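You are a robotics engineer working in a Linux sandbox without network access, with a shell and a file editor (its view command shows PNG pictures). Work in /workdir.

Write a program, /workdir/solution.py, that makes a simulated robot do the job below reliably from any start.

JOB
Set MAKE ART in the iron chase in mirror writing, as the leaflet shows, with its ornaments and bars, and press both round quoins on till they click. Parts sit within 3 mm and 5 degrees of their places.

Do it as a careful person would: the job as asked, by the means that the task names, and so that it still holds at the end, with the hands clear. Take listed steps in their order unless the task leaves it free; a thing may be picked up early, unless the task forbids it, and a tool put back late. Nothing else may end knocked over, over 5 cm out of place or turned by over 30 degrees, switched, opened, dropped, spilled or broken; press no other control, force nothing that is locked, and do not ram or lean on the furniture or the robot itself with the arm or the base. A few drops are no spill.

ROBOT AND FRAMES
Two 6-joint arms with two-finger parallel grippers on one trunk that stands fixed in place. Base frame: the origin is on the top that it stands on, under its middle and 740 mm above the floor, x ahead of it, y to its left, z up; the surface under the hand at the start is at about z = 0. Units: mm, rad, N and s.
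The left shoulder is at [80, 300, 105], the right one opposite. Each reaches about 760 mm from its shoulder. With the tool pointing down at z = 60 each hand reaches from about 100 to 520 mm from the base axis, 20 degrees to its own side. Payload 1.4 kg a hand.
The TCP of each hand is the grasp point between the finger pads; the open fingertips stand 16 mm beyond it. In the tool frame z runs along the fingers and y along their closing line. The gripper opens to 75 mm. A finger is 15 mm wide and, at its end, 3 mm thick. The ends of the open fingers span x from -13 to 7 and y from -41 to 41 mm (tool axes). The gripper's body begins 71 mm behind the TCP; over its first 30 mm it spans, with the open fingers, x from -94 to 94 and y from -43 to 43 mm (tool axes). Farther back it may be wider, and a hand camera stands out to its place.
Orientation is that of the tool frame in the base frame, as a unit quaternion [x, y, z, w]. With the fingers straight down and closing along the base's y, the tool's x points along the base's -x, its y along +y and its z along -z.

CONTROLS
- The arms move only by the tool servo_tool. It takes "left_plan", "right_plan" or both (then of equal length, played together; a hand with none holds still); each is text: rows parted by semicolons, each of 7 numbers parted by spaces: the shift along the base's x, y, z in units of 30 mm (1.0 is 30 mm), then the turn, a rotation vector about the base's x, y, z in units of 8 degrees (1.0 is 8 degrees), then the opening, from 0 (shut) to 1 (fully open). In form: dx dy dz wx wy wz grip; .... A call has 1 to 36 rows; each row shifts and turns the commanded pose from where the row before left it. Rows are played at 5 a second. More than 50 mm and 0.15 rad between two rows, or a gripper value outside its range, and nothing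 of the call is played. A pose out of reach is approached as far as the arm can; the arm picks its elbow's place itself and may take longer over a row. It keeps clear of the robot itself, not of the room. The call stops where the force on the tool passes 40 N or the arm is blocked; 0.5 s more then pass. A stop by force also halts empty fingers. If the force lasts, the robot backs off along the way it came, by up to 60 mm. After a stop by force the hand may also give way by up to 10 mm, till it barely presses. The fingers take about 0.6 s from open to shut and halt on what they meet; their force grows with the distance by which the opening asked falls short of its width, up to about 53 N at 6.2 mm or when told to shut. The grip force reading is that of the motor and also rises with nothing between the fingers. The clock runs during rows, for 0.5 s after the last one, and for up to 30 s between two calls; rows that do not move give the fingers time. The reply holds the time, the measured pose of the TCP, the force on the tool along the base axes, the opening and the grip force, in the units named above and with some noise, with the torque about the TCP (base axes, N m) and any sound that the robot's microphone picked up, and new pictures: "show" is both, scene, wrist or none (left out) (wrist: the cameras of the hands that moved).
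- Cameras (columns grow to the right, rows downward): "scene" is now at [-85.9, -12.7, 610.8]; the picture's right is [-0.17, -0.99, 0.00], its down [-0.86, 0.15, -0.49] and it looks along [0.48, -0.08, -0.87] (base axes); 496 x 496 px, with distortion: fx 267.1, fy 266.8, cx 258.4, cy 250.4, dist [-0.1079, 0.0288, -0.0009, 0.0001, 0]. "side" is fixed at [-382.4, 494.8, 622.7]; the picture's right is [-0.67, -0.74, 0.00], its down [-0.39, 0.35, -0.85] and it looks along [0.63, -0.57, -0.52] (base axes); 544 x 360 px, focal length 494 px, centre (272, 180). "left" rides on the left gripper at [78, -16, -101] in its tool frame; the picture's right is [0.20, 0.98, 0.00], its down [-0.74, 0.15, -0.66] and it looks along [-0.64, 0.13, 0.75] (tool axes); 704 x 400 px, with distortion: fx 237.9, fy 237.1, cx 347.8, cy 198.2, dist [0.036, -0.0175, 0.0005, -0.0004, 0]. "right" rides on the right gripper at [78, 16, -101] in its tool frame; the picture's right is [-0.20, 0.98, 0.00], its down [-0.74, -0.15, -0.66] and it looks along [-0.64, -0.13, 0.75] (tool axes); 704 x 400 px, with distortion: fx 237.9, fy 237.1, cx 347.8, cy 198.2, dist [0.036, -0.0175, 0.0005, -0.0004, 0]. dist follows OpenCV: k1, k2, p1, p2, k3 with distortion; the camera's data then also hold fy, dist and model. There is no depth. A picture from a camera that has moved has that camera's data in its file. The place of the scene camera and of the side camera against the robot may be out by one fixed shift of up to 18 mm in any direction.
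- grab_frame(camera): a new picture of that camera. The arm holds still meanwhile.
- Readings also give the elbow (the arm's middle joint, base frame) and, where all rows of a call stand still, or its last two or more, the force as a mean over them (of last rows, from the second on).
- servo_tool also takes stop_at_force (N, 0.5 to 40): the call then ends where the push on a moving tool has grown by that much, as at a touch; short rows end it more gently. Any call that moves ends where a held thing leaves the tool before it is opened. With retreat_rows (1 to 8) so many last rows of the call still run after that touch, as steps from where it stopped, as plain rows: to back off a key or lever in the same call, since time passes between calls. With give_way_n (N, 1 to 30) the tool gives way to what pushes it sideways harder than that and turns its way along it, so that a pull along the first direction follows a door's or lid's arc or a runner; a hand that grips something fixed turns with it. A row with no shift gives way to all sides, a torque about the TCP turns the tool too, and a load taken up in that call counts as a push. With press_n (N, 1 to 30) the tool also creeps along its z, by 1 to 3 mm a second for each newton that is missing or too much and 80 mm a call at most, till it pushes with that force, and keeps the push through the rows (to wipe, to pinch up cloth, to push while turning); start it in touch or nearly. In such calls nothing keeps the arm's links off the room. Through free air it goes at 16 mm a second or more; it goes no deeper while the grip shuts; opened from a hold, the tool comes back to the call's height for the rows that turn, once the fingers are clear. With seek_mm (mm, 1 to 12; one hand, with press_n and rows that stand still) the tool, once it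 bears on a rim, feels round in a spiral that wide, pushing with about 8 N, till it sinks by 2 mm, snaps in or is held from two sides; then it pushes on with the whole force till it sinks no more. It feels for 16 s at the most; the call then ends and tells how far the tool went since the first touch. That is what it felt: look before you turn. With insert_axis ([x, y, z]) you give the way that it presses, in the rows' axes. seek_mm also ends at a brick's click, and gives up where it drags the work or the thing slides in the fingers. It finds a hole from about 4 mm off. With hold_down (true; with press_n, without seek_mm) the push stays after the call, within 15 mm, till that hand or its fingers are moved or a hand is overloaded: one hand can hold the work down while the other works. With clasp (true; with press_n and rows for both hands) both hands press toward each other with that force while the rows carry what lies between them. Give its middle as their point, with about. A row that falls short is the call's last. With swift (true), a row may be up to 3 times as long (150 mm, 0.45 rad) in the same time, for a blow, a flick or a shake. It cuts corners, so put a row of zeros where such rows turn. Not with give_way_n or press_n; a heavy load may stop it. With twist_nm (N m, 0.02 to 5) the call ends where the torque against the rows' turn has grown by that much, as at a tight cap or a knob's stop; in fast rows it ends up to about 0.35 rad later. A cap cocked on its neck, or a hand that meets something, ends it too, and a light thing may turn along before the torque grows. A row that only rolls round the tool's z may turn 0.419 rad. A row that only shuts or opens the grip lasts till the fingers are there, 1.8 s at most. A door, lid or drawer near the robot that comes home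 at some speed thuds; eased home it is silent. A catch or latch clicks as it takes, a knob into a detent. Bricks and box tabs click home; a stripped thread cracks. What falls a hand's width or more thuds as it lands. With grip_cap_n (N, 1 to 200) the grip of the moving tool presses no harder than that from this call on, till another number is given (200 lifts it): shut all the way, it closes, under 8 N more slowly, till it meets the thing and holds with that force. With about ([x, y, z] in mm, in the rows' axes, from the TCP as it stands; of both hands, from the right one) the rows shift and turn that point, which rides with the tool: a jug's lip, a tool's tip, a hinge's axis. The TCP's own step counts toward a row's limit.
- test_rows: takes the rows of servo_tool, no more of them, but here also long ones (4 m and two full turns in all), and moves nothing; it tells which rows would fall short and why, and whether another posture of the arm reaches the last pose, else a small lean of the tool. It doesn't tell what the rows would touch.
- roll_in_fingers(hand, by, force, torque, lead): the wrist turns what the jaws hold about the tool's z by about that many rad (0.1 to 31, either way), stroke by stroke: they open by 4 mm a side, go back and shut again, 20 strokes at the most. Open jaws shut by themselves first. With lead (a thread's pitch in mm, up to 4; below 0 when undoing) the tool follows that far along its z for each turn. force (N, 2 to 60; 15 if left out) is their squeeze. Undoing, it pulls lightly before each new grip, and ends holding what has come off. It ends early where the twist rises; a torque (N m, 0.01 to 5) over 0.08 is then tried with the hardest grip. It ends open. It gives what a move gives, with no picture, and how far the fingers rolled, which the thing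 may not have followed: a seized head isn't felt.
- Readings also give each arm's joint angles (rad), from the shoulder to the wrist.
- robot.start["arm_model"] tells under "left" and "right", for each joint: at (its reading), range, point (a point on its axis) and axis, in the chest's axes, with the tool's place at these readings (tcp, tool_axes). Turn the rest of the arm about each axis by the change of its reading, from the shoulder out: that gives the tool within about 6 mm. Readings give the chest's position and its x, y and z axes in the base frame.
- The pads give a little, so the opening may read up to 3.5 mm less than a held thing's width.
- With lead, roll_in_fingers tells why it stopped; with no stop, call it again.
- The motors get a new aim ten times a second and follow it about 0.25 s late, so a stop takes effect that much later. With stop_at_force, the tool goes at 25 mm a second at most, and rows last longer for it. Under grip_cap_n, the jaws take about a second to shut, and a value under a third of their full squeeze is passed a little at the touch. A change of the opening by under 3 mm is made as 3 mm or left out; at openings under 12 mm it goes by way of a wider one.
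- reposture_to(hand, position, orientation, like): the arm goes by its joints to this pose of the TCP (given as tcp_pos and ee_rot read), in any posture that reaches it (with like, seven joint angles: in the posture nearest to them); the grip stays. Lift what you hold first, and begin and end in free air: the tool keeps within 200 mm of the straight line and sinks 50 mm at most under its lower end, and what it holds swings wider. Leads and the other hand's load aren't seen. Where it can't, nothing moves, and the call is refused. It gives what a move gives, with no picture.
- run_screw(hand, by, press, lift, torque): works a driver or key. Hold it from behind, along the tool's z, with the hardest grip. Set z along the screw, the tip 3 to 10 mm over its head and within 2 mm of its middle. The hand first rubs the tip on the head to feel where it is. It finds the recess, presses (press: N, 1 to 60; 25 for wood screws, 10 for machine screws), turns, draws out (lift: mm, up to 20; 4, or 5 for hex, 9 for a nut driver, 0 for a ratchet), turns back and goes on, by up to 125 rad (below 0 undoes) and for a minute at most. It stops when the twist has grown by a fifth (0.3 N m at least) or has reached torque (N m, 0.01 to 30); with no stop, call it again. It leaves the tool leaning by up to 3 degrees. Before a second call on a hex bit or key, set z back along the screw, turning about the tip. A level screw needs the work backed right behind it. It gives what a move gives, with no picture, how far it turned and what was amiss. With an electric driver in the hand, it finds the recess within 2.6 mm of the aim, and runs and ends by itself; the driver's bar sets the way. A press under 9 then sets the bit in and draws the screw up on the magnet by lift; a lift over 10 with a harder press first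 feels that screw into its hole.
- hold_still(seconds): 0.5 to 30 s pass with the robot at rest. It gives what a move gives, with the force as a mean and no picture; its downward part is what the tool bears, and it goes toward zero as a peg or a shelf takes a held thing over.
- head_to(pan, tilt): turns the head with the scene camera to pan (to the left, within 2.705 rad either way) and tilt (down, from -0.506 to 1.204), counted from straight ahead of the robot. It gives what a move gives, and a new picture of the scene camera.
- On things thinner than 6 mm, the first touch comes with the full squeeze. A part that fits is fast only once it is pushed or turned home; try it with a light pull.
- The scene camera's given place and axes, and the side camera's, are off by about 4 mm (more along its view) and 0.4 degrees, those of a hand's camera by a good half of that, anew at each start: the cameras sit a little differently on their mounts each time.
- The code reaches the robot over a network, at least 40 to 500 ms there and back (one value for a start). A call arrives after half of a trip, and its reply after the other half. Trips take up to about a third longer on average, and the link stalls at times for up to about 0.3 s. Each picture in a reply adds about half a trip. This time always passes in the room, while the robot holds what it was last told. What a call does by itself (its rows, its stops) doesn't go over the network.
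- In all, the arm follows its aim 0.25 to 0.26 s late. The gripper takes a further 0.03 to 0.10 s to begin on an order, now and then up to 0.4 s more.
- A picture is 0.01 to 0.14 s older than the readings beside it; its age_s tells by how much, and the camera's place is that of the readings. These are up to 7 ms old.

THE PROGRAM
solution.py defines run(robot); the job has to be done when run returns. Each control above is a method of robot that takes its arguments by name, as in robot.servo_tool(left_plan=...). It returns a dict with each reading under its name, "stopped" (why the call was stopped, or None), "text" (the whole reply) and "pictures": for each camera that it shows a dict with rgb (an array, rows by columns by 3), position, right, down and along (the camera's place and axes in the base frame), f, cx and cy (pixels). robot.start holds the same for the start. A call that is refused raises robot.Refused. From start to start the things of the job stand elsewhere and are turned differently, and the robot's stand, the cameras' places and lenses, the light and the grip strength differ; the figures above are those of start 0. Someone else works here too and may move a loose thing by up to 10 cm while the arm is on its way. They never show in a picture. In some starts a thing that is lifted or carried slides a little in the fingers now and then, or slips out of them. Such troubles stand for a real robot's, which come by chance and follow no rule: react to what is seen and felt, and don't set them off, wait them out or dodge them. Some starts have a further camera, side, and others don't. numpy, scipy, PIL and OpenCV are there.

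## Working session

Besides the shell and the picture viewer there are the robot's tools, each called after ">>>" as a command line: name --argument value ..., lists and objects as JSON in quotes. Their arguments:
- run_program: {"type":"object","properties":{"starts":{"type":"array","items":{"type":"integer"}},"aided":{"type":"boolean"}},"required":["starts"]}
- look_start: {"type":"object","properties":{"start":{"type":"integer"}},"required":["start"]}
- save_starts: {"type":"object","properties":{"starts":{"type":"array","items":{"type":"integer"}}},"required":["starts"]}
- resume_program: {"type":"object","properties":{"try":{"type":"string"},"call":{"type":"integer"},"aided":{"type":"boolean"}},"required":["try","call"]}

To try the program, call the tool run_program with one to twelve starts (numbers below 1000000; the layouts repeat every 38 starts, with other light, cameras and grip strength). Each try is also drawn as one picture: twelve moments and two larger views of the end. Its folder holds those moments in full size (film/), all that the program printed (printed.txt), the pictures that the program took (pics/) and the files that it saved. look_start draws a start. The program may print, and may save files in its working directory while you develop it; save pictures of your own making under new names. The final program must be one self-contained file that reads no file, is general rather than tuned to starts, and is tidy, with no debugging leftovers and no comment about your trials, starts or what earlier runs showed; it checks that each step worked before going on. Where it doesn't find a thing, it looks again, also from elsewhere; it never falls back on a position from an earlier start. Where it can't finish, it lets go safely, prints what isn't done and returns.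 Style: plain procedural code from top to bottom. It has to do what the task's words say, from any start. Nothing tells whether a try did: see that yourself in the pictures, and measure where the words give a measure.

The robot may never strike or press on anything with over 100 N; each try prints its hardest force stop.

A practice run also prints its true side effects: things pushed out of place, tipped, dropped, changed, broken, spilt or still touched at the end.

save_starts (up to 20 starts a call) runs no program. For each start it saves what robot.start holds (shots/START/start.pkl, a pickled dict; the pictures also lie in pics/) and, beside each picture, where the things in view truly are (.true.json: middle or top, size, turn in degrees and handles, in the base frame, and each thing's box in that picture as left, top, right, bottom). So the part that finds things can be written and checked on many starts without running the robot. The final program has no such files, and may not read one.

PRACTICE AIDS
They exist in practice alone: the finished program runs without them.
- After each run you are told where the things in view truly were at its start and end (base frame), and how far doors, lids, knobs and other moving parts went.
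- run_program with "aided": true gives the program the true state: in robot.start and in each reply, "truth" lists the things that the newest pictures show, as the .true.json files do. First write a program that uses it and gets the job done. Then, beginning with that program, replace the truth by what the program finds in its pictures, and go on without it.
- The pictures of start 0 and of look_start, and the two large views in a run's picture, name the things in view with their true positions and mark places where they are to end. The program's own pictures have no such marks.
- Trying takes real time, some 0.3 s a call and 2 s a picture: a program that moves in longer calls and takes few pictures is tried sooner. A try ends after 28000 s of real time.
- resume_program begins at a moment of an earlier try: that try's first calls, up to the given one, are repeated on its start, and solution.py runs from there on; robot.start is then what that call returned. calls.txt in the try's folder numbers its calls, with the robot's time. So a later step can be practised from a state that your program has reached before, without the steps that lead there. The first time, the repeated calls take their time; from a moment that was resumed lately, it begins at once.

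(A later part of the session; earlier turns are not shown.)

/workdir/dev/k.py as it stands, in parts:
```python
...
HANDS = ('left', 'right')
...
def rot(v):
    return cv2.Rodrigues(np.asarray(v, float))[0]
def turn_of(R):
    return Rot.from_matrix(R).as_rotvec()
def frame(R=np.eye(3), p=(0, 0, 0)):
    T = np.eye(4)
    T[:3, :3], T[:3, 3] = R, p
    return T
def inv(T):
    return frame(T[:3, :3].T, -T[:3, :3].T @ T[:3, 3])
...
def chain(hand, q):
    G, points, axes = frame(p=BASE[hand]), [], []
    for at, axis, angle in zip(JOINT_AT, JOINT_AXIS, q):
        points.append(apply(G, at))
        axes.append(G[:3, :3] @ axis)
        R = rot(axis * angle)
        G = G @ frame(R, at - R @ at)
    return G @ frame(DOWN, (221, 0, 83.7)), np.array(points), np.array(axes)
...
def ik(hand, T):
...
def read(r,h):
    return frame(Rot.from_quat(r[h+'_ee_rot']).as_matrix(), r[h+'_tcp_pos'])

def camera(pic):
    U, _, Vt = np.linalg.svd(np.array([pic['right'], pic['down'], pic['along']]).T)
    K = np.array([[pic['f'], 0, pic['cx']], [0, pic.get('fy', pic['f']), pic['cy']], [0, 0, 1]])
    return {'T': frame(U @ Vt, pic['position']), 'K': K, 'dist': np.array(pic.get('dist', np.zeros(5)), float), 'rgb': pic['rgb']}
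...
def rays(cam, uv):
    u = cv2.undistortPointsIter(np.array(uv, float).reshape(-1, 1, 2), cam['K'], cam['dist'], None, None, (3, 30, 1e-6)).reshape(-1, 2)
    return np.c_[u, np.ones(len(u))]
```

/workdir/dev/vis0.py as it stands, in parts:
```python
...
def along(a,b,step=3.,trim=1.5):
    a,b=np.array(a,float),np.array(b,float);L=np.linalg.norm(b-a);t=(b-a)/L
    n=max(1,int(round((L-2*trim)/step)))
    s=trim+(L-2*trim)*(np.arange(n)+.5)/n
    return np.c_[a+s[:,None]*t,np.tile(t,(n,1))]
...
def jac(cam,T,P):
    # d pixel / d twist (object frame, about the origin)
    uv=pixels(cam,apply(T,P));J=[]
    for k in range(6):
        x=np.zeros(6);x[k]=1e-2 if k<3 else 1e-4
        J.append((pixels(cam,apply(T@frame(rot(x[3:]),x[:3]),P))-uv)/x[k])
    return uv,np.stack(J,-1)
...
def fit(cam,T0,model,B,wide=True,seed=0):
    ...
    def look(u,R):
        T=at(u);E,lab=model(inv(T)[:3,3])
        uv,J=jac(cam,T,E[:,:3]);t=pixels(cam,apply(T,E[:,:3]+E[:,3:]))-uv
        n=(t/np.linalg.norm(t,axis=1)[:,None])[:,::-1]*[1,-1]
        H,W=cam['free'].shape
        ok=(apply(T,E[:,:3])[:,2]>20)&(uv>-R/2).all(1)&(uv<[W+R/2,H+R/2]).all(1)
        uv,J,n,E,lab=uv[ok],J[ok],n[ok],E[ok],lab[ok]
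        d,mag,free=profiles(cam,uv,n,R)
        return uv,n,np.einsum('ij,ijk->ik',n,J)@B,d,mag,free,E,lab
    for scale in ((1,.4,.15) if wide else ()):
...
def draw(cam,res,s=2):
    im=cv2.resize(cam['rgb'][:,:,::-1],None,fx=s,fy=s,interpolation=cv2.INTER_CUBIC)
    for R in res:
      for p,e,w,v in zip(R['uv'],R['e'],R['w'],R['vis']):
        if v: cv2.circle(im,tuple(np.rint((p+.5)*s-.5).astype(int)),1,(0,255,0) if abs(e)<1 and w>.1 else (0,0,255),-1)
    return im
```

View /workdir/v/a.png

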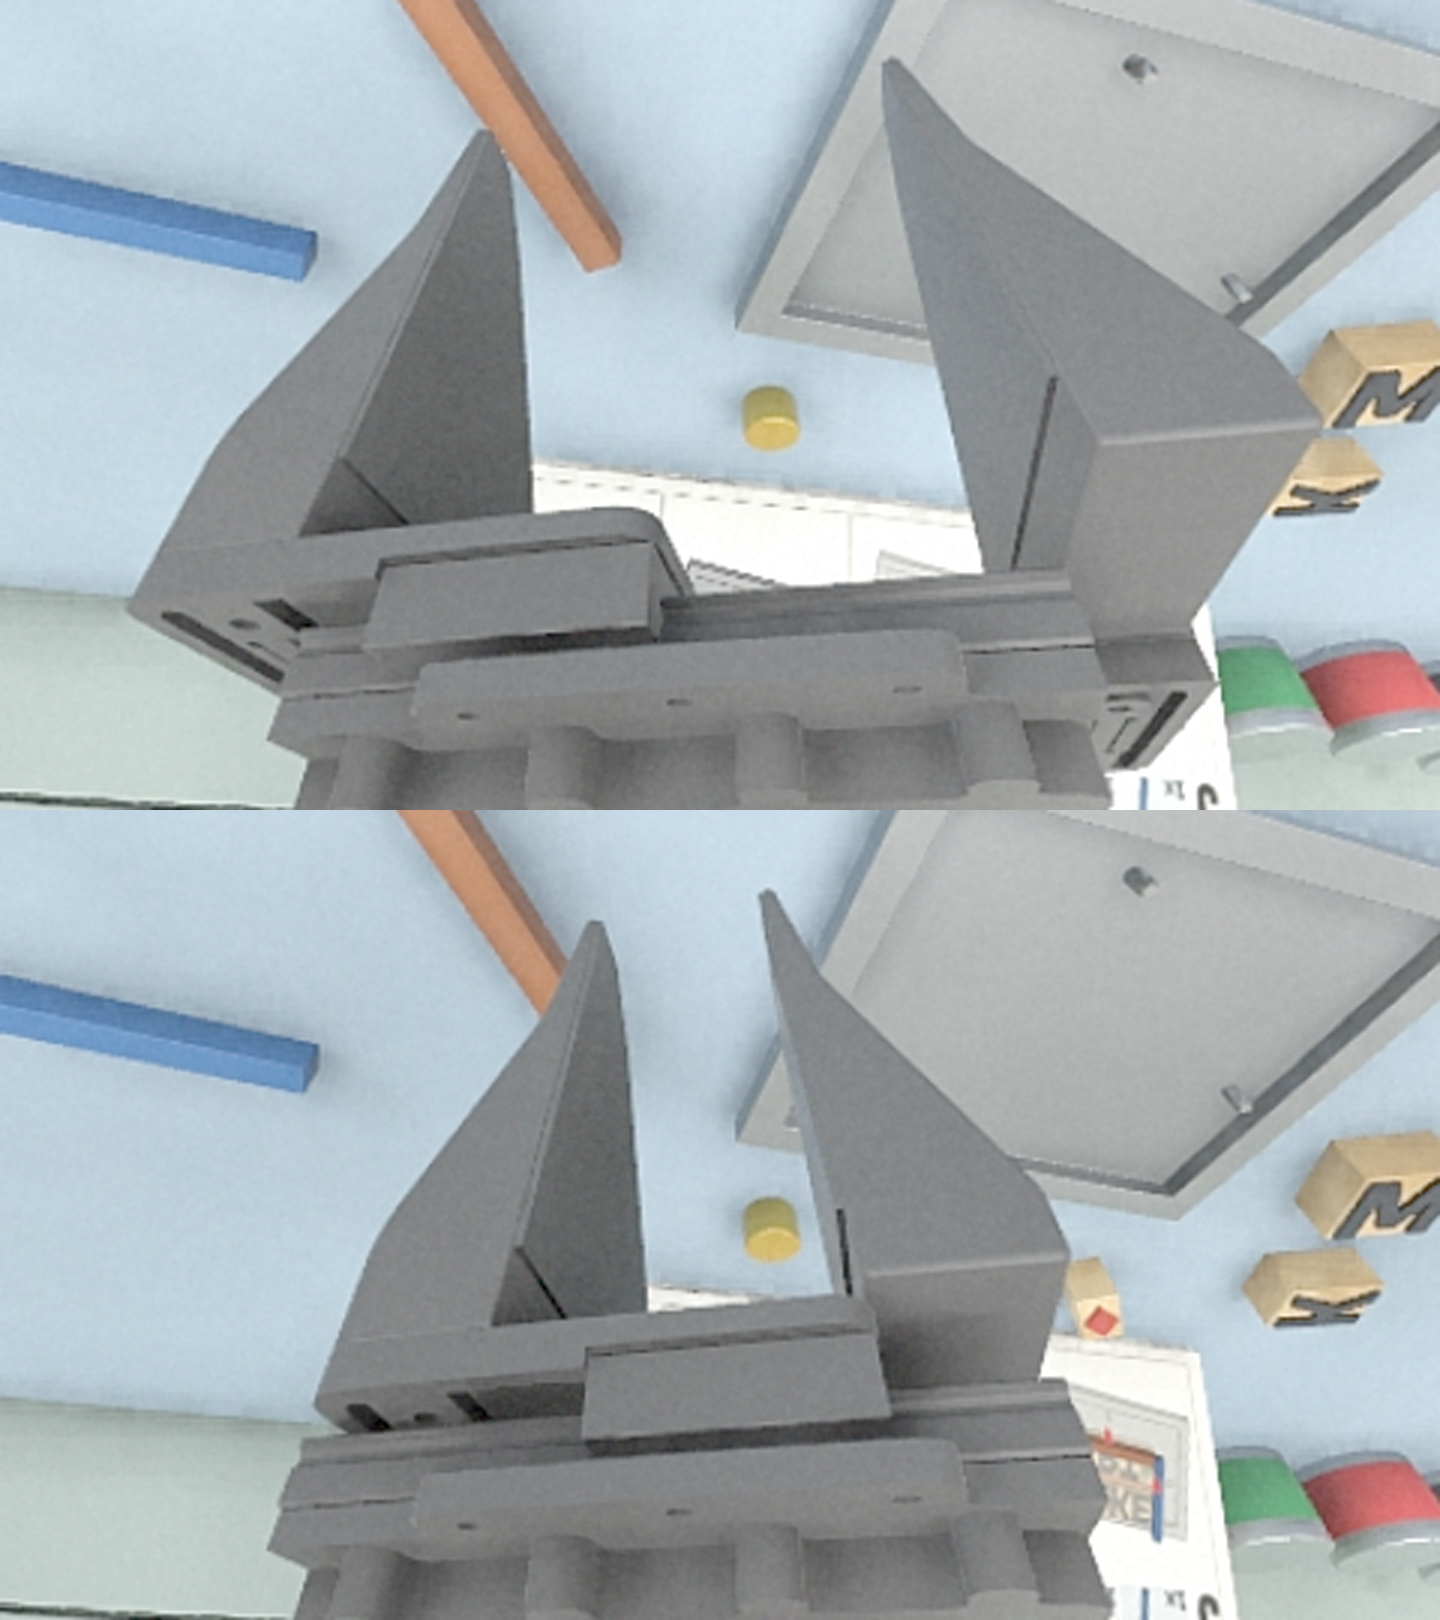

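```bash
cd /workdir && cat > dev/b1.py <<'E'
import pickle,cv2,numpy as np,sys
sys.path.insert(0,'dev')
from k import *
np.set_printoptions(suppress=True,linewidth=200,precision=1)
L=pickle.load(open('runs/005_start2/log.pkl','rb'))
r=[r for t,a,r in L if t=='finger' and a[0]=='right'][0]
c=camera(r['pictures']['right']);X=inv(read(r,'right'))@c['T']
def tri(a,b,s):
    A=[];B=[]
    for p,g in((a,37.5),(b,15)):
        uv=(np.array(p)+.5)/3-.5+[120,130];d=X[:3,:3]@rays(c,[uv])[0];d/=np.linalg.norm(d)
        M=np.eye(3)-np.outer(d,d);A.append(M);B.append(M@(X[:3,3]-[0,s*g,0]))
    x,res,*_=np.linalg.lstsq(np.vstack(A),np.concatenate(B),rcond=None);return x,np.sqrt(res)
for a,b in [((478,133),(588,113)),((490,131),(603,112)),((510,172),(617,160)),((415,228),(547,202)),((235,420),(385,415)),((215,452),(372,440)),((130,607),(315,592)),((345,458),(520,437)),((300,535),(493,515)),((160,550),(343,530))]: print('L',*tri(a,b,-1))
for a,b in [((882,65),(760,85)),((893,59),(770,80)),((970,142),(822,165)),((1270,350),(1045,382)),((1322,415),(1068,440)),((1100,440),(865,465)),((1055,378),(842,400))]: print('R',*tri(a,b,1))
E
python3 dev/b1.py; python3 -c "
import cv2,glob,numpy as np
f=sorted(glob.glob('runs/006_start18/pics/*_left.png'))
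ims=[cv2.putText(cv2.resize(cv2.imread(x),(352,200)),x[-13:-4],(5,20),0,.6,(0,0,255),2) for x in f]
while len(ims)%4: ims.append(ims[0]*0)
cv2.imwrite('v/a.png',np.vstack([np.hstack(ims[i:i+4]) for i in range(0,len(ims),4)]))
"; cat dev/p2.py
```

```text
L [ 6.9 -2.8 14.8] [0.1]
L [ 8.2  0.8 12.4] [0.1]
L [-3.7  0.1 13.8] [0.8]
L [ 10.3  -5.3 -15.4] [0.6]
L [  3.8 -25.8 -45.5] [1.4]
L [  4.4 -25.7 -50.1] [0.7]
L [  5.5 -24.8 -69.3] [0.2]
L [  7.   -3.9 -54.6] [0.]
L [  8.5  -4.5 -64.6] [0.1]
L [  8.2 -22.1 -64.4] [0.]
R [ 6.1  0.6 15.3] [0.2]
R [ 6.9  2.6 15.2] [0.1]
R [  6.4   8.3 -11.7] [0.1]
R [  6.1  26.1 -54.2] [0.5]
R [  8.2  24.9 -62.8] [0.]
R [  8.3   5.2 -63.3] [0.1]
R [  7.3   4.2 -55.1] [0.1]

def run(robot):
    begin(robot)
    for h in HANDS: go(h,park(h))
    go('left',tool([240,110,170],-.85,.7),1,tag='v')
    for z in (120,60):
      for yaw,g in ((.8,1),(.8+1.57,1),(.8+1.57,0),(.8-1.57,0),(.8-1.57,1),(-.2,1)):
        w=np.array([330,-70,z])
        T=tool(w-rot([0,0,yaw])@[44,0,0],yaw)
        print(margin(ik('right',T)))
        r=go('right',T,g,tag='r',still=4,show='scene')
        LOG.append(('pic',r,robot.grab_frame(camera='left')))
        LOG.append(('side',r,robot.grab_frame(camera='side')))
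    save()
```

View /workdir/v/a.png

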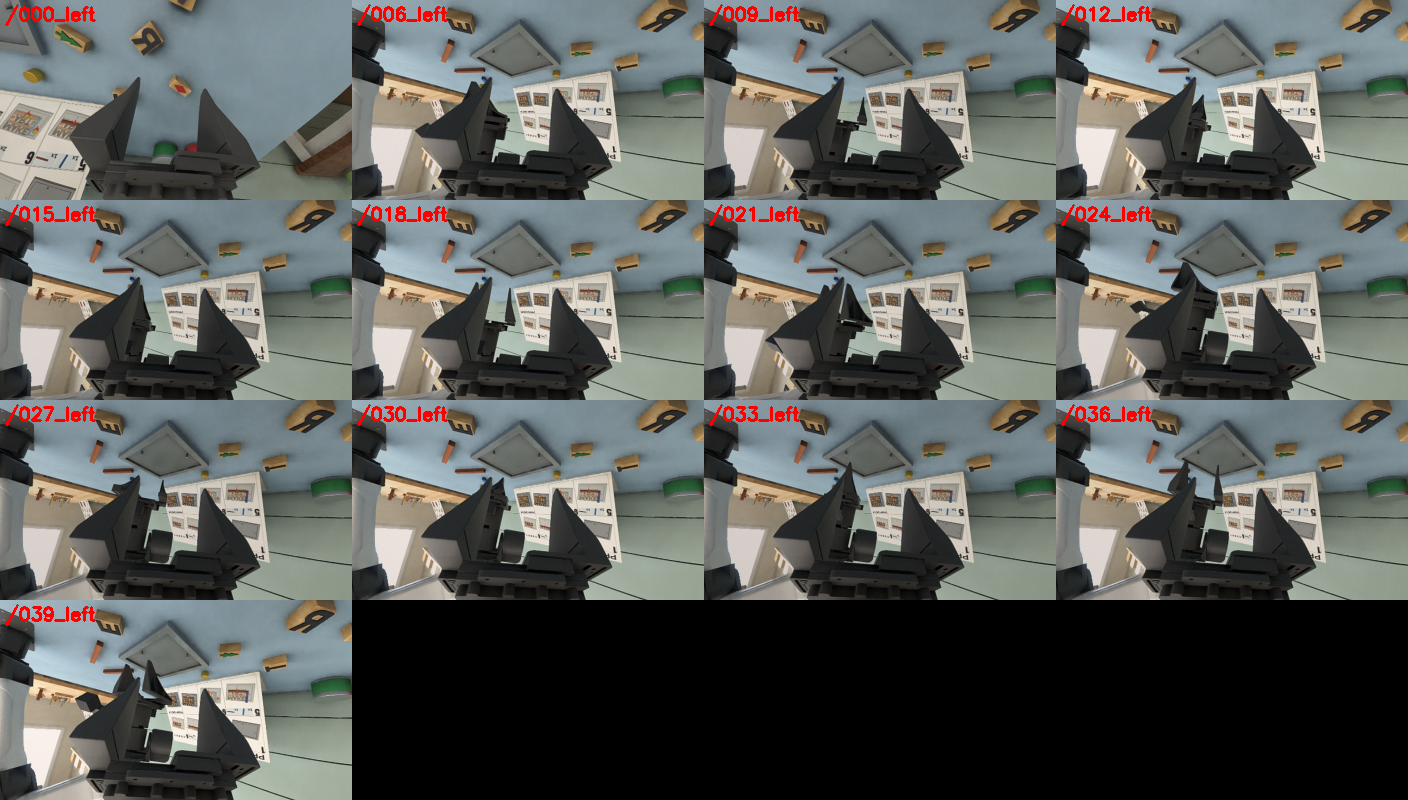

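```bash
cd /workdir && cat > dev/b2.py <<'E'
import sys;sys.path.insert(0,'dev')
from vis0 import *
import pickle
np.set_printoptions(suppress=True,linewidth=200,precision=2)
D=[]
for s in range(38):
    r=pickle.load(open(f'shots/{s}/start.pkl','rb'))
    for h in HANDS: D.append(((s,h,0),r,h))
for s in (2,9,18):
    L=pickle.load(open(f'runs/005_start{s}/log.pkl','rb'))
    D+=[((s,a[0],1),r,a[0]) for t,a,r in L if t=='finger' and r[a[0]+'_opening']>10]
    del L
XS={h:[] for h in HANDS}
for k,r,h in D:
    if k[2]==0: XS[h].append(inv(read(r,h))@camera(r['pictures'][h])['T'])
X0={h:frame(Rot.from_matrix([x[:3,:3] for x in XS[h]]).mean().as_matrix(),np.mean([x[:3,3] for x in XS[h]],0)) for h in HANDS}
for h in HANDS: print(h,X0[h][:3,3],turn_of(X0[h][:3,:3]).round(4).tolist(),np.std([x[:3,3] for x in XS[h]],0),1000*np.std([turn_of(x[:3,:3]@X0[h][:3,:3].T) for x in XS[h]],0))
V=np.array([[-40,0,-33],[-7,0,10],[0,0,16],[6.5,0,16],[6.5,2.5,16],[7,7.3,-12],[6,26,-52]],float)
def model_for(g):
    E=[];L=[]
    for s in (-1,1):
        P=V*[1,s,1]+[0,s*g/2,0]
        for i in range(len(P)-1):
            if i==2: continue
            e=along(P[i],P[i+1],1. if i<4 else 1.5,.5 if i in(1,3) else 2);E.append(e)
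            L+=[(i,s,np.linalg.norm(x[:3]-P[i])/np.linalg.norm(P[i+1]-P[i])) for x in e]
    E=np.vstack(E);L=np.array(L)
    return lambda eye:(E,L)
O=[]
for k,r,h in D:
    c=camera(r['pictures'][h]);c['free']=np.ones((400,704),np.uint8)
    R=fit(c,inv(X0[h]),model_for(r[h+'_opening']),np.diag([2,2,2,.003,.003,.003]))
    O.append(dict(k=k,c=c,g=r[h+'_opening'],R=R,h=h));c.pop('img')
print(np.array([o['R']['good'] for o in O]))
pickle.dump((O,X0),open('fing.pkl','wb'))
ims=[draw(o['c'],[o['R']],3)[390:1000,400:1800] for o in (O[0],O[7],O[-4])]
cv2.imwrite('v/a.png',np.vstack(ims))
E
python3 dev/b2.py
```

```text
left [  77.89  -15.98 -100.72] [-0.599, -0.4884, 1.3038] [0.72 0.76 0.14] [1.46 1.07 1.22]
right [  78.31   16.13 -101.15] [-0.5152, -0.6325, 1.6896] [0.31 0.34 0.19] [1.34 1.07 1.15]
[0.87 0.86 0.79 0.86 0.79 0.87 0.8  0.86 0.77 0.8  0.83 0.84 0.77 0.86 0.79 0.86 0.79 0.82 0.8  0.95 0.81 0.86 0.78 0.83 0.81 0.84 0.82 0.89 0.78 0.83 0.78 0.89 0.83 0.86 0.77 0.87 0.82 0.87 0.86
 0.82 0.82 0.84 0.89 0.86 0.81 0.85 0.83 0.9  0.8  0.91 0.83 0.87 0.81 0.83 0.8  0.83 0.79 0.83 0.8  0.9  0.83 0.86 0.83 0.86 0.87 0.88 0.82 0.85 0.81 0.86 0.88 0.86 0.83 0.81 0.8  0.88 0.79 0.81
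 0.8  0.68 0.79 0.68 0.78 0.87 0.86 0.82 0.79 0.7  0.69 0.87 0.85 0.83 0.68 0.75 0.76 0.71 0.84 0.83 0.85 0.82 0.82 0.73 0.74 0.87 0.85 0.79 0.82 0.77 0.75 0.75 0.81 0.82 0.82 0.78 0.74 0.7  0.7
 0.84]
```

View /workdir/v/a.png

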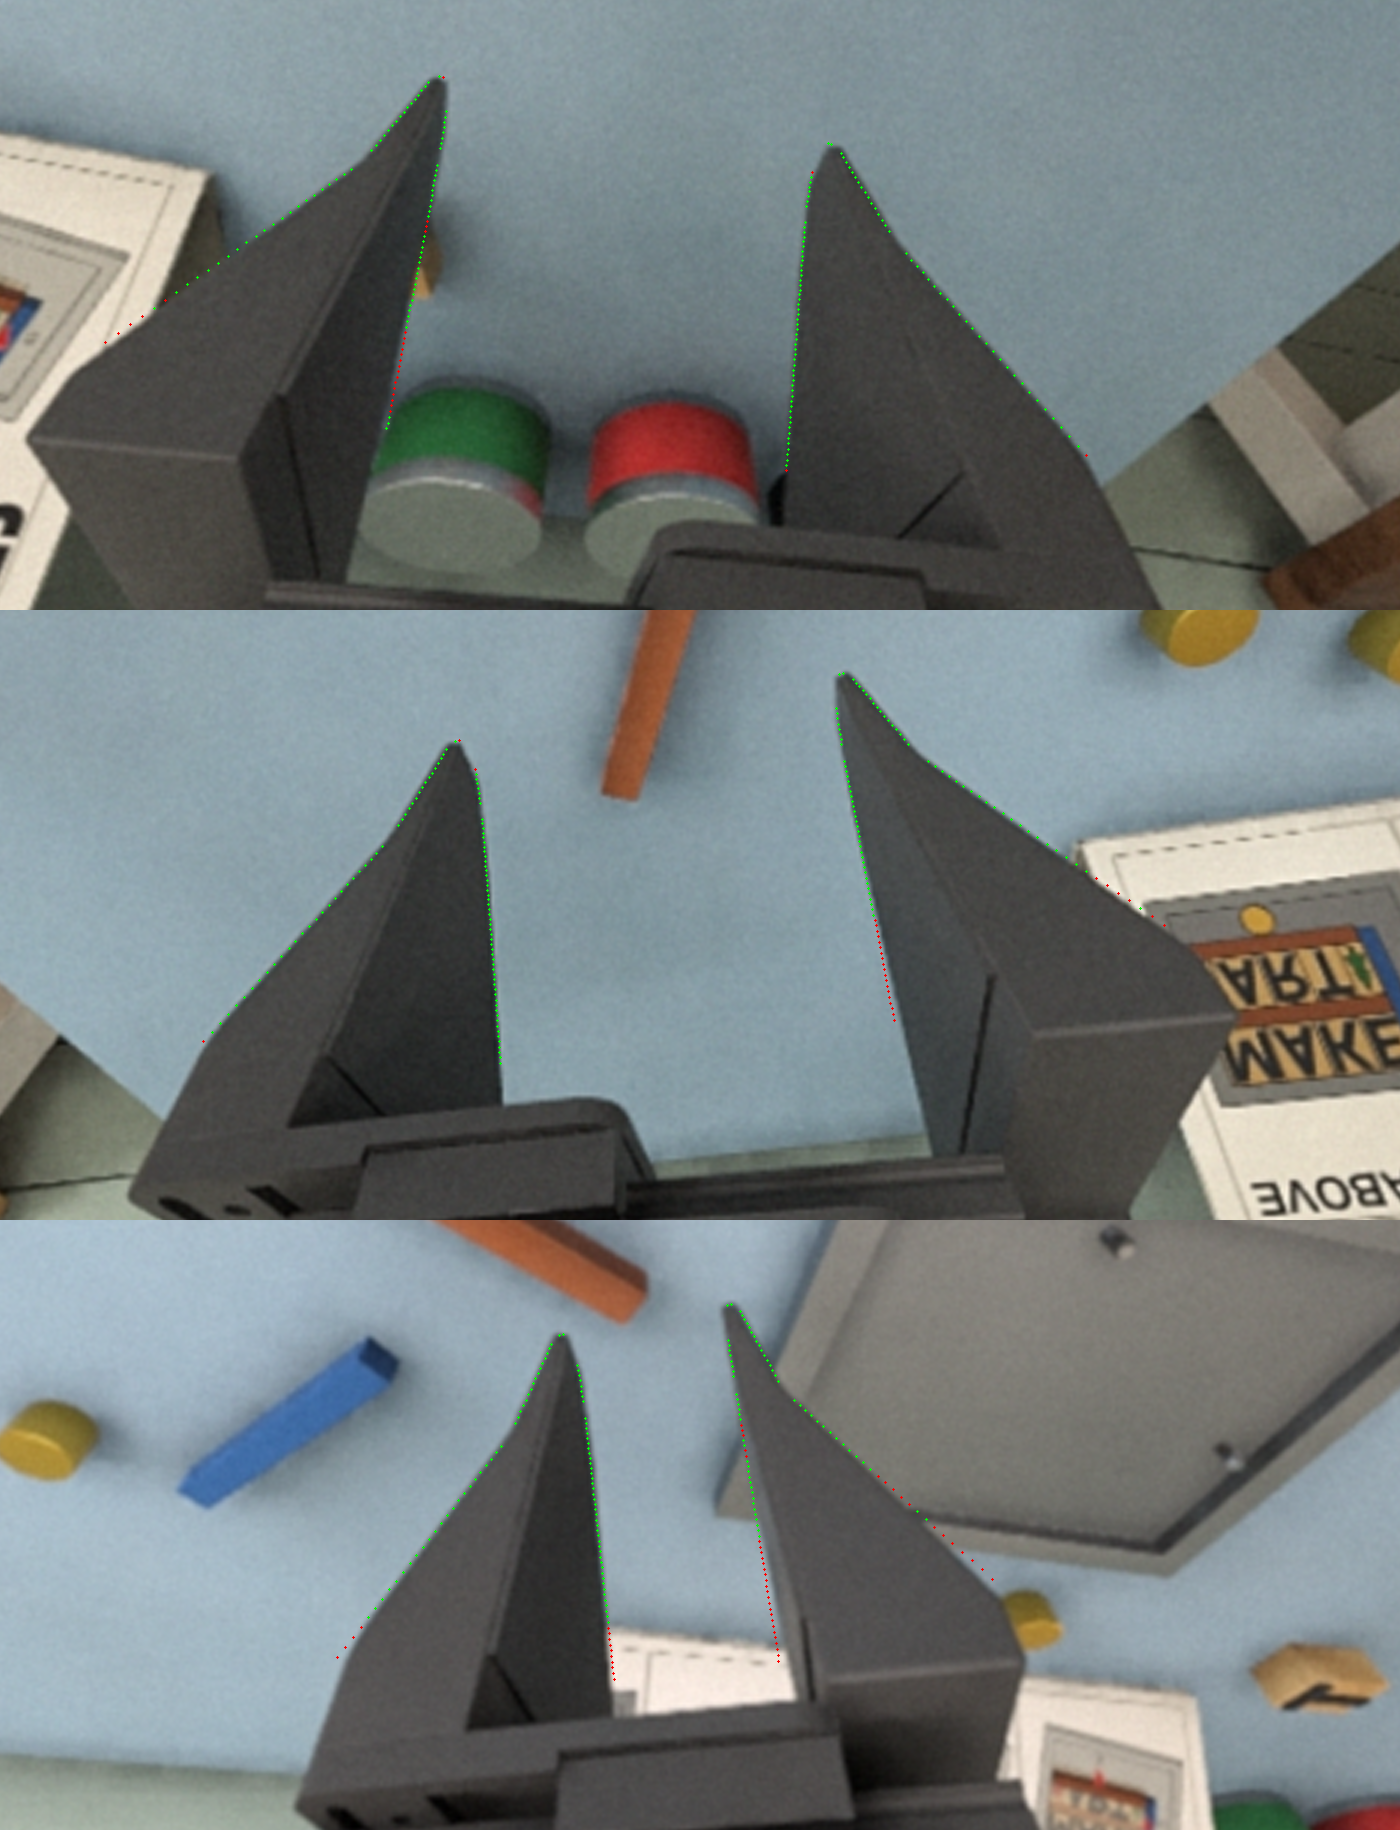

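```bash
cd /workdir && cat > dev/b3.py <<'E'
import sys;sys.path.insert(0,'dev')
from vis0 import *
import pickle
np.set_printoptions(suppress=True,linewidth=200,precision=2)
O,X0=pickle.load(open('fing.pkl','rb'))
V0=np.array([[-40,0,-33],[-7,0,10],[0,0,16],[6.5,0,16],[6.5,2.5,16],[7,7.3,-12],[6,23,-46]],float);V=V0.copy()
def model_for(g):
    E=[];L=[]
    for s in (-1,1):
        P=V*[1,s,1]+[0,s*g/2,0]
        for i in range(len(P)-1):
            if i==2: continue
            e=along(P[i],P[i+1],1. if i<4 else 1.5,.8 if i in(1,3) else 2);E.append(e)
            L+=[(i,s,np.linalg.norm(x[:3]-P[i])/np.linalg.norm(P[i+1]-P[i])) for x in e]
    E=np.vstack(E);L=np.array(L)
    return lambda eye:(E,L)
sig=np.array([2,2,2,.003,.003,.003])
keys=sorted({o['k'] for o in O});off={k:np.zeros(6) for k in keys}
for o in O: off[o['k']]=o['R']['u']*sig
for it in range(6):
    n=21+6*len(keys);N=np.zeros((n,n));b=np.zeros(n)
    for o in O:
        x=off[o['k']];T=inv(X0[o['h']])@frame(rot(x[3:]),x[:3])
        R=fit(o['c'],T,model_for(o['g']),np.diag(sig)*1e-4,wide=False);o['R']=R;o['c'].pop('img')
        E=R['E'];uv,J=jac(o['c'],T,E[:,:3]);A=np.einsum('ij,ijk->ik',R['n'],J)
        M=np.zeros((len(E),27));M[:,21:]=A
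        for k,(i,s,t) in enumerate(R['lab']):
            i=int(i);M[k,3*i:3*i+3]+=(1-t)*A[k,:3]*[1,s,1];M[k,3*i+3:3*i+6]+=t*A[k,:3]*[1,s,1]
        w=R['w']/(1+(R['e']/(1. if it<3 else .5))**2)**2/1.**2
        idx=np.r_[np.arange(21),21+6*keys.index(o['k'])+np.arange(6)]
        N[np.ix_(idx,idx)]+=(M.T*w)@M;b[idx]+=(M.T*w)@R['e']
    p=np.r_[(V-V0).ravel(),np.concatenate([off[k] for k in keys])]
    sv=np.ones((7,3))*1.;sv[2:5,2]=.02;sv[:,2][[0,6]]=.02
    W=1/np.r_[sv.ravel(),np.tile(sig,len(keys))]**2
    x=np.linalg.solve(N+np.diag(W),b-W*p);V+=x[:21].reshape(7,3)
    for i,k in enumerate(keys): off[k]=off[k]+x[21+6*i:27+6*i]
    print(np.mean([o['R']['good'] for o in O]),np.mean([np.median(np.abs(o['R']['e'])) for o in O]))
print(V.round(2).tolist())
for h in HANDS:
    a=np.array([off[k]*[1,1,1,1e3,1e3,1e3] for k in keys if k[1]==h]);print(h,a.mean(0),a.std(0),np.abs(a).max(0))
for s in (2,9,18):
    for h in HANDS: print(s,h,off[s,h,0]*[1,1,1,1e3,1e3,1e3],off[s,h,1]*[1,1,1,1e3,1e3,1e3])
ims=[draw(o['c'],[o['R']],3)[390:1000,400:1800] for o in (O[0],O[7],O[-4])]
cv2.imwrite('v/a.png',np.vstack(ims))
E
python3 dev/b3.py
```

```text
0.8387646339332517 0.35209254623731173
0.9124152542372881 0.15833840424395176
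0.9684930357442525 0.14184346768365824
0.9778580923894981 0.128121700357938
0.9773032387984562 0.11601496935994385
0.9770272515785976 0.11115575742555414
[[-47.17, 2.1, -33.0], [-10.73, -0.13, 7.99], [-1.75, 0.19, 16.0], [5.2, 1.43, 16.0], [6.35, 2.5, 16.0], [6.55, 7.48, -12.47], [6.67, 21.38, -46.0]]
left [-0.9  -0.33 -0.17  1.46  0.23  0.02] [1.92 1.54 2.09 1.61 0.91 0.92] [4.71 3.85 5.35 4.36 2.7  3.54]
right [-0.46 -0.4   0.21  1.23 -0.13  0.04] [1.81 1.32 1.96 1.65 0.7  1.05] [4.2  3.04 4.38 5.63 1.65 3.14]
2 left [ 1.56  0.43 -0.7   2.64  0.93 -0.79] [ 1.58  0.4  -0.77  2.96  1.27 -1.51]
2 right [ 0.88  0.2  -0.25 -0.63 -0.1   0.66] [ 0.85  0.24 -0.17  0.85 -0.03  2.87]
9 left [-2.51 -0.35  0.7   2.32 -0.16  0.27] [-2.62 -0.24  0.68  4.13 -2.7   3.54]
9 right [-4.08  0.77  1.41  3.31 -0.31 -1.1 ] [-4.2   0.72  1.69  5.63 -0.62 -0.31]
18 left [-3.57 -1.43  1.28  1.82 -0.04 -0.07] [-3.75 -1.42  1.41  3.02 -0.58  0.37]
18 right [-0.94  0.77  0.33  0.55  0.35 -0.05] [-0.94  0.81  0.56  3.33  0.13  3.14]
```

```bash
cd /workdir && cat > dev/b4.py <<'E'
import sys;sys.path.insert(0,'dev')
from k import *
import pickle
np.set_printoptions(suppress=True,linewidth=200,precision=3)
for s in (2,9,18):
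    L=pickle.load(open(f'runs/005_start{s}/log.pkl','rb'))
    if s==2:
        r=L[5][2];print({k:v for k,v in r.items() if k not in('pictures','truth')});print({k:v for k,v in list(r['pictures'].values())[0].items() if k!='rgb'})
    for h in HANDS:
        O=[];Tq=[];Dq=[];Q=[];last=None
        for t,a,r in L:
            if a is None or a[0]!=h: continue
            q=ik(h,read(r,h));qc=ik(h,a[1]);T,P,A=chain(h,q)
            F=np.array(r[h+'_wrist_force']);M=np.array(r[h+'_ft_torque'])
            tau=np.cross(A,T[:3,3]-P)@F/1000+A@M
            if t in('view','rnd') and last is not None: O.append(qc-q);Tq.append(tau);Dq.append(q-last);Q.append(q)
            last=q
        O,Tq,Dq=map(np.array,(O,Tq,Dq))
        print(s,h,'kp',np.array([np.polyfit(O[:,j],Tq[:,j],1)[0] for j in range(6)]).round(1),'corr',np.array([np.corrcoef(O[:,j],Tq[:,j])[0,1] for j in range(6)]).round(2))
        for lo,hi in((.002,.03),(.03,.2),(.2,5)):
          print('   ',lo,' '.join('%5.1f±%3.1f/%5.1f±%3.1f'%tuple(1e3*f(O[(sg*Dq[:,j]>lo)&(sg*Dq[:,j]<hi),j]) for sg in(1,-1) for f in(np.mean,np.std)) for j in range(6)))
    del L
E
python3 dev/b4.py 2>/dev/null
```

```text
{'stopped': None, 'text': "t: 16.2\nleft_tcp_pos: [312.0, -110.8, 108.4]\nleft_ee_rot: [0.808, 0.572, -0.05, 0.131]\nleft_wrist_force: [-1.4, 2.4, -0.3]\nleft_mean force: [-1.15, 2.15, -0.95]\nleft_ft_torque: [-0.02, -0.05, 0.02]\nleft_opening: 75.0\nleft_grip_force: 0.0\nleft_joint angles: [1.065, 0.735, 0.0, 0.881, 1.251, 1.499, -0.836]\nleft_elbow: [156.0, 128.1, 300.9]\nright_tcp_pos: [231.0, -356.7, 149.8]\nright_ee_rot: [0.169, 0.986, 0.0, -0.004]\nright_wrist_force: [1.7, -0.8, 2.1]\nright_mean force: [2.09, -0.2, 1.22]\nright_ft_torque: [0.05, 0.05, 0.04]\nright_opening: 75.0\nright_grip_force: 0.2\nright_joint angles: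 [-0.323, -0.171, 0.0, 1.885, 1.435, 1.573, 0.017]\nright_elbow: [36.2, -292.0, 365.1]\nleft joints allow a turn about the tool's z of: [1.222, -2.967]\nchest position: [0.1, -0.0, 105.0]\nchest axes: [[1.0, 0.0, 0.0], [0.0, 1.0, 0.0], [0.0, 0.0, 1.0]]\nhead pan, tilt: [-0.019, 1.038]", 't': 16.2, 'left_tcp_pos': [312.0, -110.8, 108.4], 'left_ee_rot': [0.808, 0.572, -0.05, 0.131], 'left_wrist_force': [-1.4, 2.4, -0.3], 'left_mean force': [-1.15, 2.15, -0.95], 'left_ft_torque': [-0.02, -0.05, 0.02], 'left_opening': 75.0, 'left_grip_force': 0.0, 'left_joint angles': [1.065, 0.735, 0.0, 0.881, 1.251, 1.499, -0.836], 'left_elbow': [156.0, 128.1, 300.9], 'right_tcp_pos': [231.0, -356.7, 149.8], 'right_ee_rot': [0.169, 0.986, 0.0, -0.004], 'right_wrist_force': [1.7, -0.8, 2.1], 'right_mean force': [2.09, -0.2, 1.22], 'right_ft_torque': [0.05, 0.05, 0.04], 'right_opening': 75.0, 'right_grip_force': 0.2, 'right_joint angles': [-0.323, -0.171, 0.0, 1.885, 1.435, 1.573, 0.017], 'right_elbow': [36.2, -292.0, 365.1], "left joints allow a turn about the tool's z of": [1.222, -2.967], 'chest position': [0.1, -0.0, 105.0], 'chest axes': [[1.0, 0.0, 0.0], [0.0, 1.0, 0.0], [0.0, 0.0, 1.0]], 'head pan, tilt': [-0.019, 1.038]}
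{'position': array([317.3,  -6.7, 184.7]), 'right': array([ 0.988, -0.118,  0.102]), 'down': array([-0.151, -0.544,  0.826]), 'along': array([-0.042, -0.831, -0.555]), 'f': 237.9, 'cx': 347.8, 'cy': 198.2, 'fy': 237.1, 'dist': array([ 0.036, -0.018,  0.001, -0.   ,  0.   ]), 'model': 'radial', 'age_s': 0.022}
2 left kp [-16.6  16.4 -42.2  31.8  -5.6  -4.3] corr [-0.45  0.44 -0.51  0.31 -0.31 -0.27]
    0.002   7.9±2.9/  0.2±3.5  10.5±6.4/ -9.4±6.4   9.7±8.0/ -4.5±6.2   0.4±5.4/ -6.5±5.4   2.5±2.3/ -4.9±5.7  -0.3±4.1/-12.3±2.8
    0.03   6.8±3.8/ -0.9±3.3  10.3±6.2/-14.5±7.4   6.7±10.7/ -7.7±10.2   4.0±5.8/ -8.5±4.7   5.2±2.5/ -6.4±1.2   0.9±4.5/-13.4±3.9
    0.2   5.9±1.3/ -2.4±1.2  13.2±5.4/-18.2±2.7   7.1±4.7/ -8.3±11.6   4.7±6.5/ -7.0±4.1   nan±nan/  nan±nan   6.8±2.6/ -9.8±2.4
2 right kp [-22.4  12.8 -61.4  31.7   0.3  -5.5] corr [-0.39  0.45 -0.72  0.3   0.02 -0.4 ]
    0.002   3.6±4.0/ -3.4±3.5  13.3±3.3/-12.9±5.1   7.7±7.2/-10.4±3.6   3.0±4.5/ -5.3±4.5   6.0±3.7/ -5.3±2.5   9.4±5.6/ -2.6±4.7
    0.03   2.0±3.8/ -4.0±2.7  10.6±2.9/-15.6±5.1   9.2±5.7/-11.7±5.8   4.6±3.8/ -6.8±3.3   7.2±1.5/ -6.4±2.9   8.7±3.6/ -6.7±3.9
    0.2   1.5±3.3/ -4.7±1.4   8.7±4.4/-13.7±0.5  11.5±3.2/ -2.5±7.9   0.8±4.5/-10.9±1.5   8.5±1.2/ -5.9±1.6  11.1±2.9/ -4.5±4.0
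9 left kp [-23.2  15.2 -63.8   5.8  -7.2  -3.5] corr [-0.52  0.37 -0.63  0.06 -0.34 -0.23]
    0.002  10.3±3.7/  1.4±3.5   6.5±5.7/-11.6±5.3  10.0±4.2/ -5.3±5.9   0.7±4.2/ -7.5±5.9   2.0±2.4/ -5.6±4.0   0.2±3.8/-12.5±5.0
    0.03   8.0±3.2/  0.2±4.2   8.1±4.1/-17.2±4.1  10.6±4.4/ -3.0±6.9   3.0±4.6/-11.1±5.4   4.1±2.2/ -7.7±2.7  -2.4±3.7/-13.5±2.7
    0.2   6.1±0.5/ -1.5±1.4   7.8±3.1/-20.8±3.5  13.0±5.2/ -3.6±7.9   0.1±5.9/-12.8±3.4   nan±nan/  nan±nan   7.3±1.4/ -9.8±2.0
9 right kp [-28.9  15.1 -76.4   9.7  -1.1  -7.8] corr [-0.54  0.51 -0.73  0.09 -0.06 -0.48]
    0.002   5.0±2.0/ -1.1±2.5  10.2±3.6/-10.7±4.6   6.6±5.3/-15.3±3.8   4.7±7.2/ -4.1±4.9   7.2±1.2/ -7.9±2.9   4.3±3.7/ -5.8±5.2
    0.03   9.2±2.6/ -3.2±3.4   8.9±1.4/-14.1±4.1   4.5±4.2/ -7.0±5.4   5.6±4.7/ -4.5±3.4   6.8±2.5/ -8.1±2.0   4.6±1.9/ -7.5±4.0
    0.2   4.8±1.5/ -4.3±1.3   9.4±2.0/-15.4±1.4   8.1±7.0/ -7.3±4.7   3.3±1.8/ -8.2±3.3   7.1±3.0/ -9.4±2.6   8.8±2.7/ -6.7±2.3
18 left kp [-16.1  14.3 -45.7  50.1  -6.9  -3.5] corr [-0.43  0.36 -0.46  0.36 -0.34 -0.21]
    0.002  11.7±3.7/  1.8±5.3  10.1±7.3/ -9.1±4.6   6.4±6.8/-10.0±5.5  -1.2±2.5/ -7.0±6.0   3.8±1.8/ -8.9±2.5  -4.8±3.7/-14.0±6.1
    0.03   9.7±3.8/ -2.2±2.6   8.6±3.7/-15.3±9.1   9.0±9.8/ -2.2±8.1   1.8±4.6/ -5.5±5.3   4.8±2.2/ -7.2±2.3  -1.7±1.9/-15.0±3.8
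    0.2   5.5±0.8/ -1.1±3.1   8.7±4.3/-19.6±5.4  11.0±8.1/ -3.5±8.2   0.7±3.6/ -9.1±4.9   nan±nan/ -5.7±0.0   5.0±2.1/-11.0±3.2
18 right kp [-28.5  15.9 -71.6  13.7   4.6  -6.3] corr [-0.59  0.51 -0.74  0.14  0.24 -0.44]
    0.002   6.1±3.4/ -4.1±4.4   8.9±4.2/-12.0±4.3   6.3±5.3/ -7.8±10.5   5.2±5.8/ -8.1±4.8   6.1±1.8/ -6.0±2.6   4.2±6.6/ -6.5±1.6
    0.03   6.6±3.9/ -5.8±3.3  10.3±3.7/-13.2±4.8   8.4±4.8/ -9.9±5.3   4.4±3.2/ -5.4±5.4   4.9±1.7/ -7.8±1.4   5.4±5.3/ -6.3±3.3
    0.2   3.9±1.6/ -4.8±2.0   9.9±4.5/-13.5±1.8   4.5±5.3/ -9.1±4.6   5.0±4.7/ -5.5±3.8   9.9±1.0/ -8.9±3.3   8.6±2.5/ -8.5±3.5
```

```bash
cd /workdir && cat > dev/b5.py <<'E'
import sys;sys.path.insert(0,'dev')
from k import *
import pickle
ims=[]
for s in (26,2,29):
    L=pickle.load(open(f'runs/007_start{s}/log.pkl','rb'))
    for t,a,r in L:
        if t=='part:round quoin':
            h=a[0];c=camera(r['pictures'][h]);im=c['rgb'].astype(int)
            m=((im[...,0]>im[...,2]*1.9)&(im[...,1]>im[...,0]*.68)).astype(np.uint8)
            n,l,st,ce=cv2.connectedComponentsWithStats(cv2.morphologyEx(m,cv2.MORPH_OPEN,np.ones((9,9))))
            if n<2: continue
            k=1+st[1:,4].argmax();x,y=ce[k]
            ims.append(cv2.resize(cv2.getRectSubPix(c['rgb'][:,:,::-1].copy(),(70,70),(x,y)),None,fx=4,fy=4,interpolation=cv2.INTER_CUBIC))
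    del L
ims=ims[:18]
while len(ims)%6: ims.append(ims[0]*0)
cv2.imwrite('v/a.png',np.vstack([np.hstack(ims[i:i+6]) for i in range(0,len(ims),6)]))
E
python3 dev/b5.py
```

```text
(no output)
```

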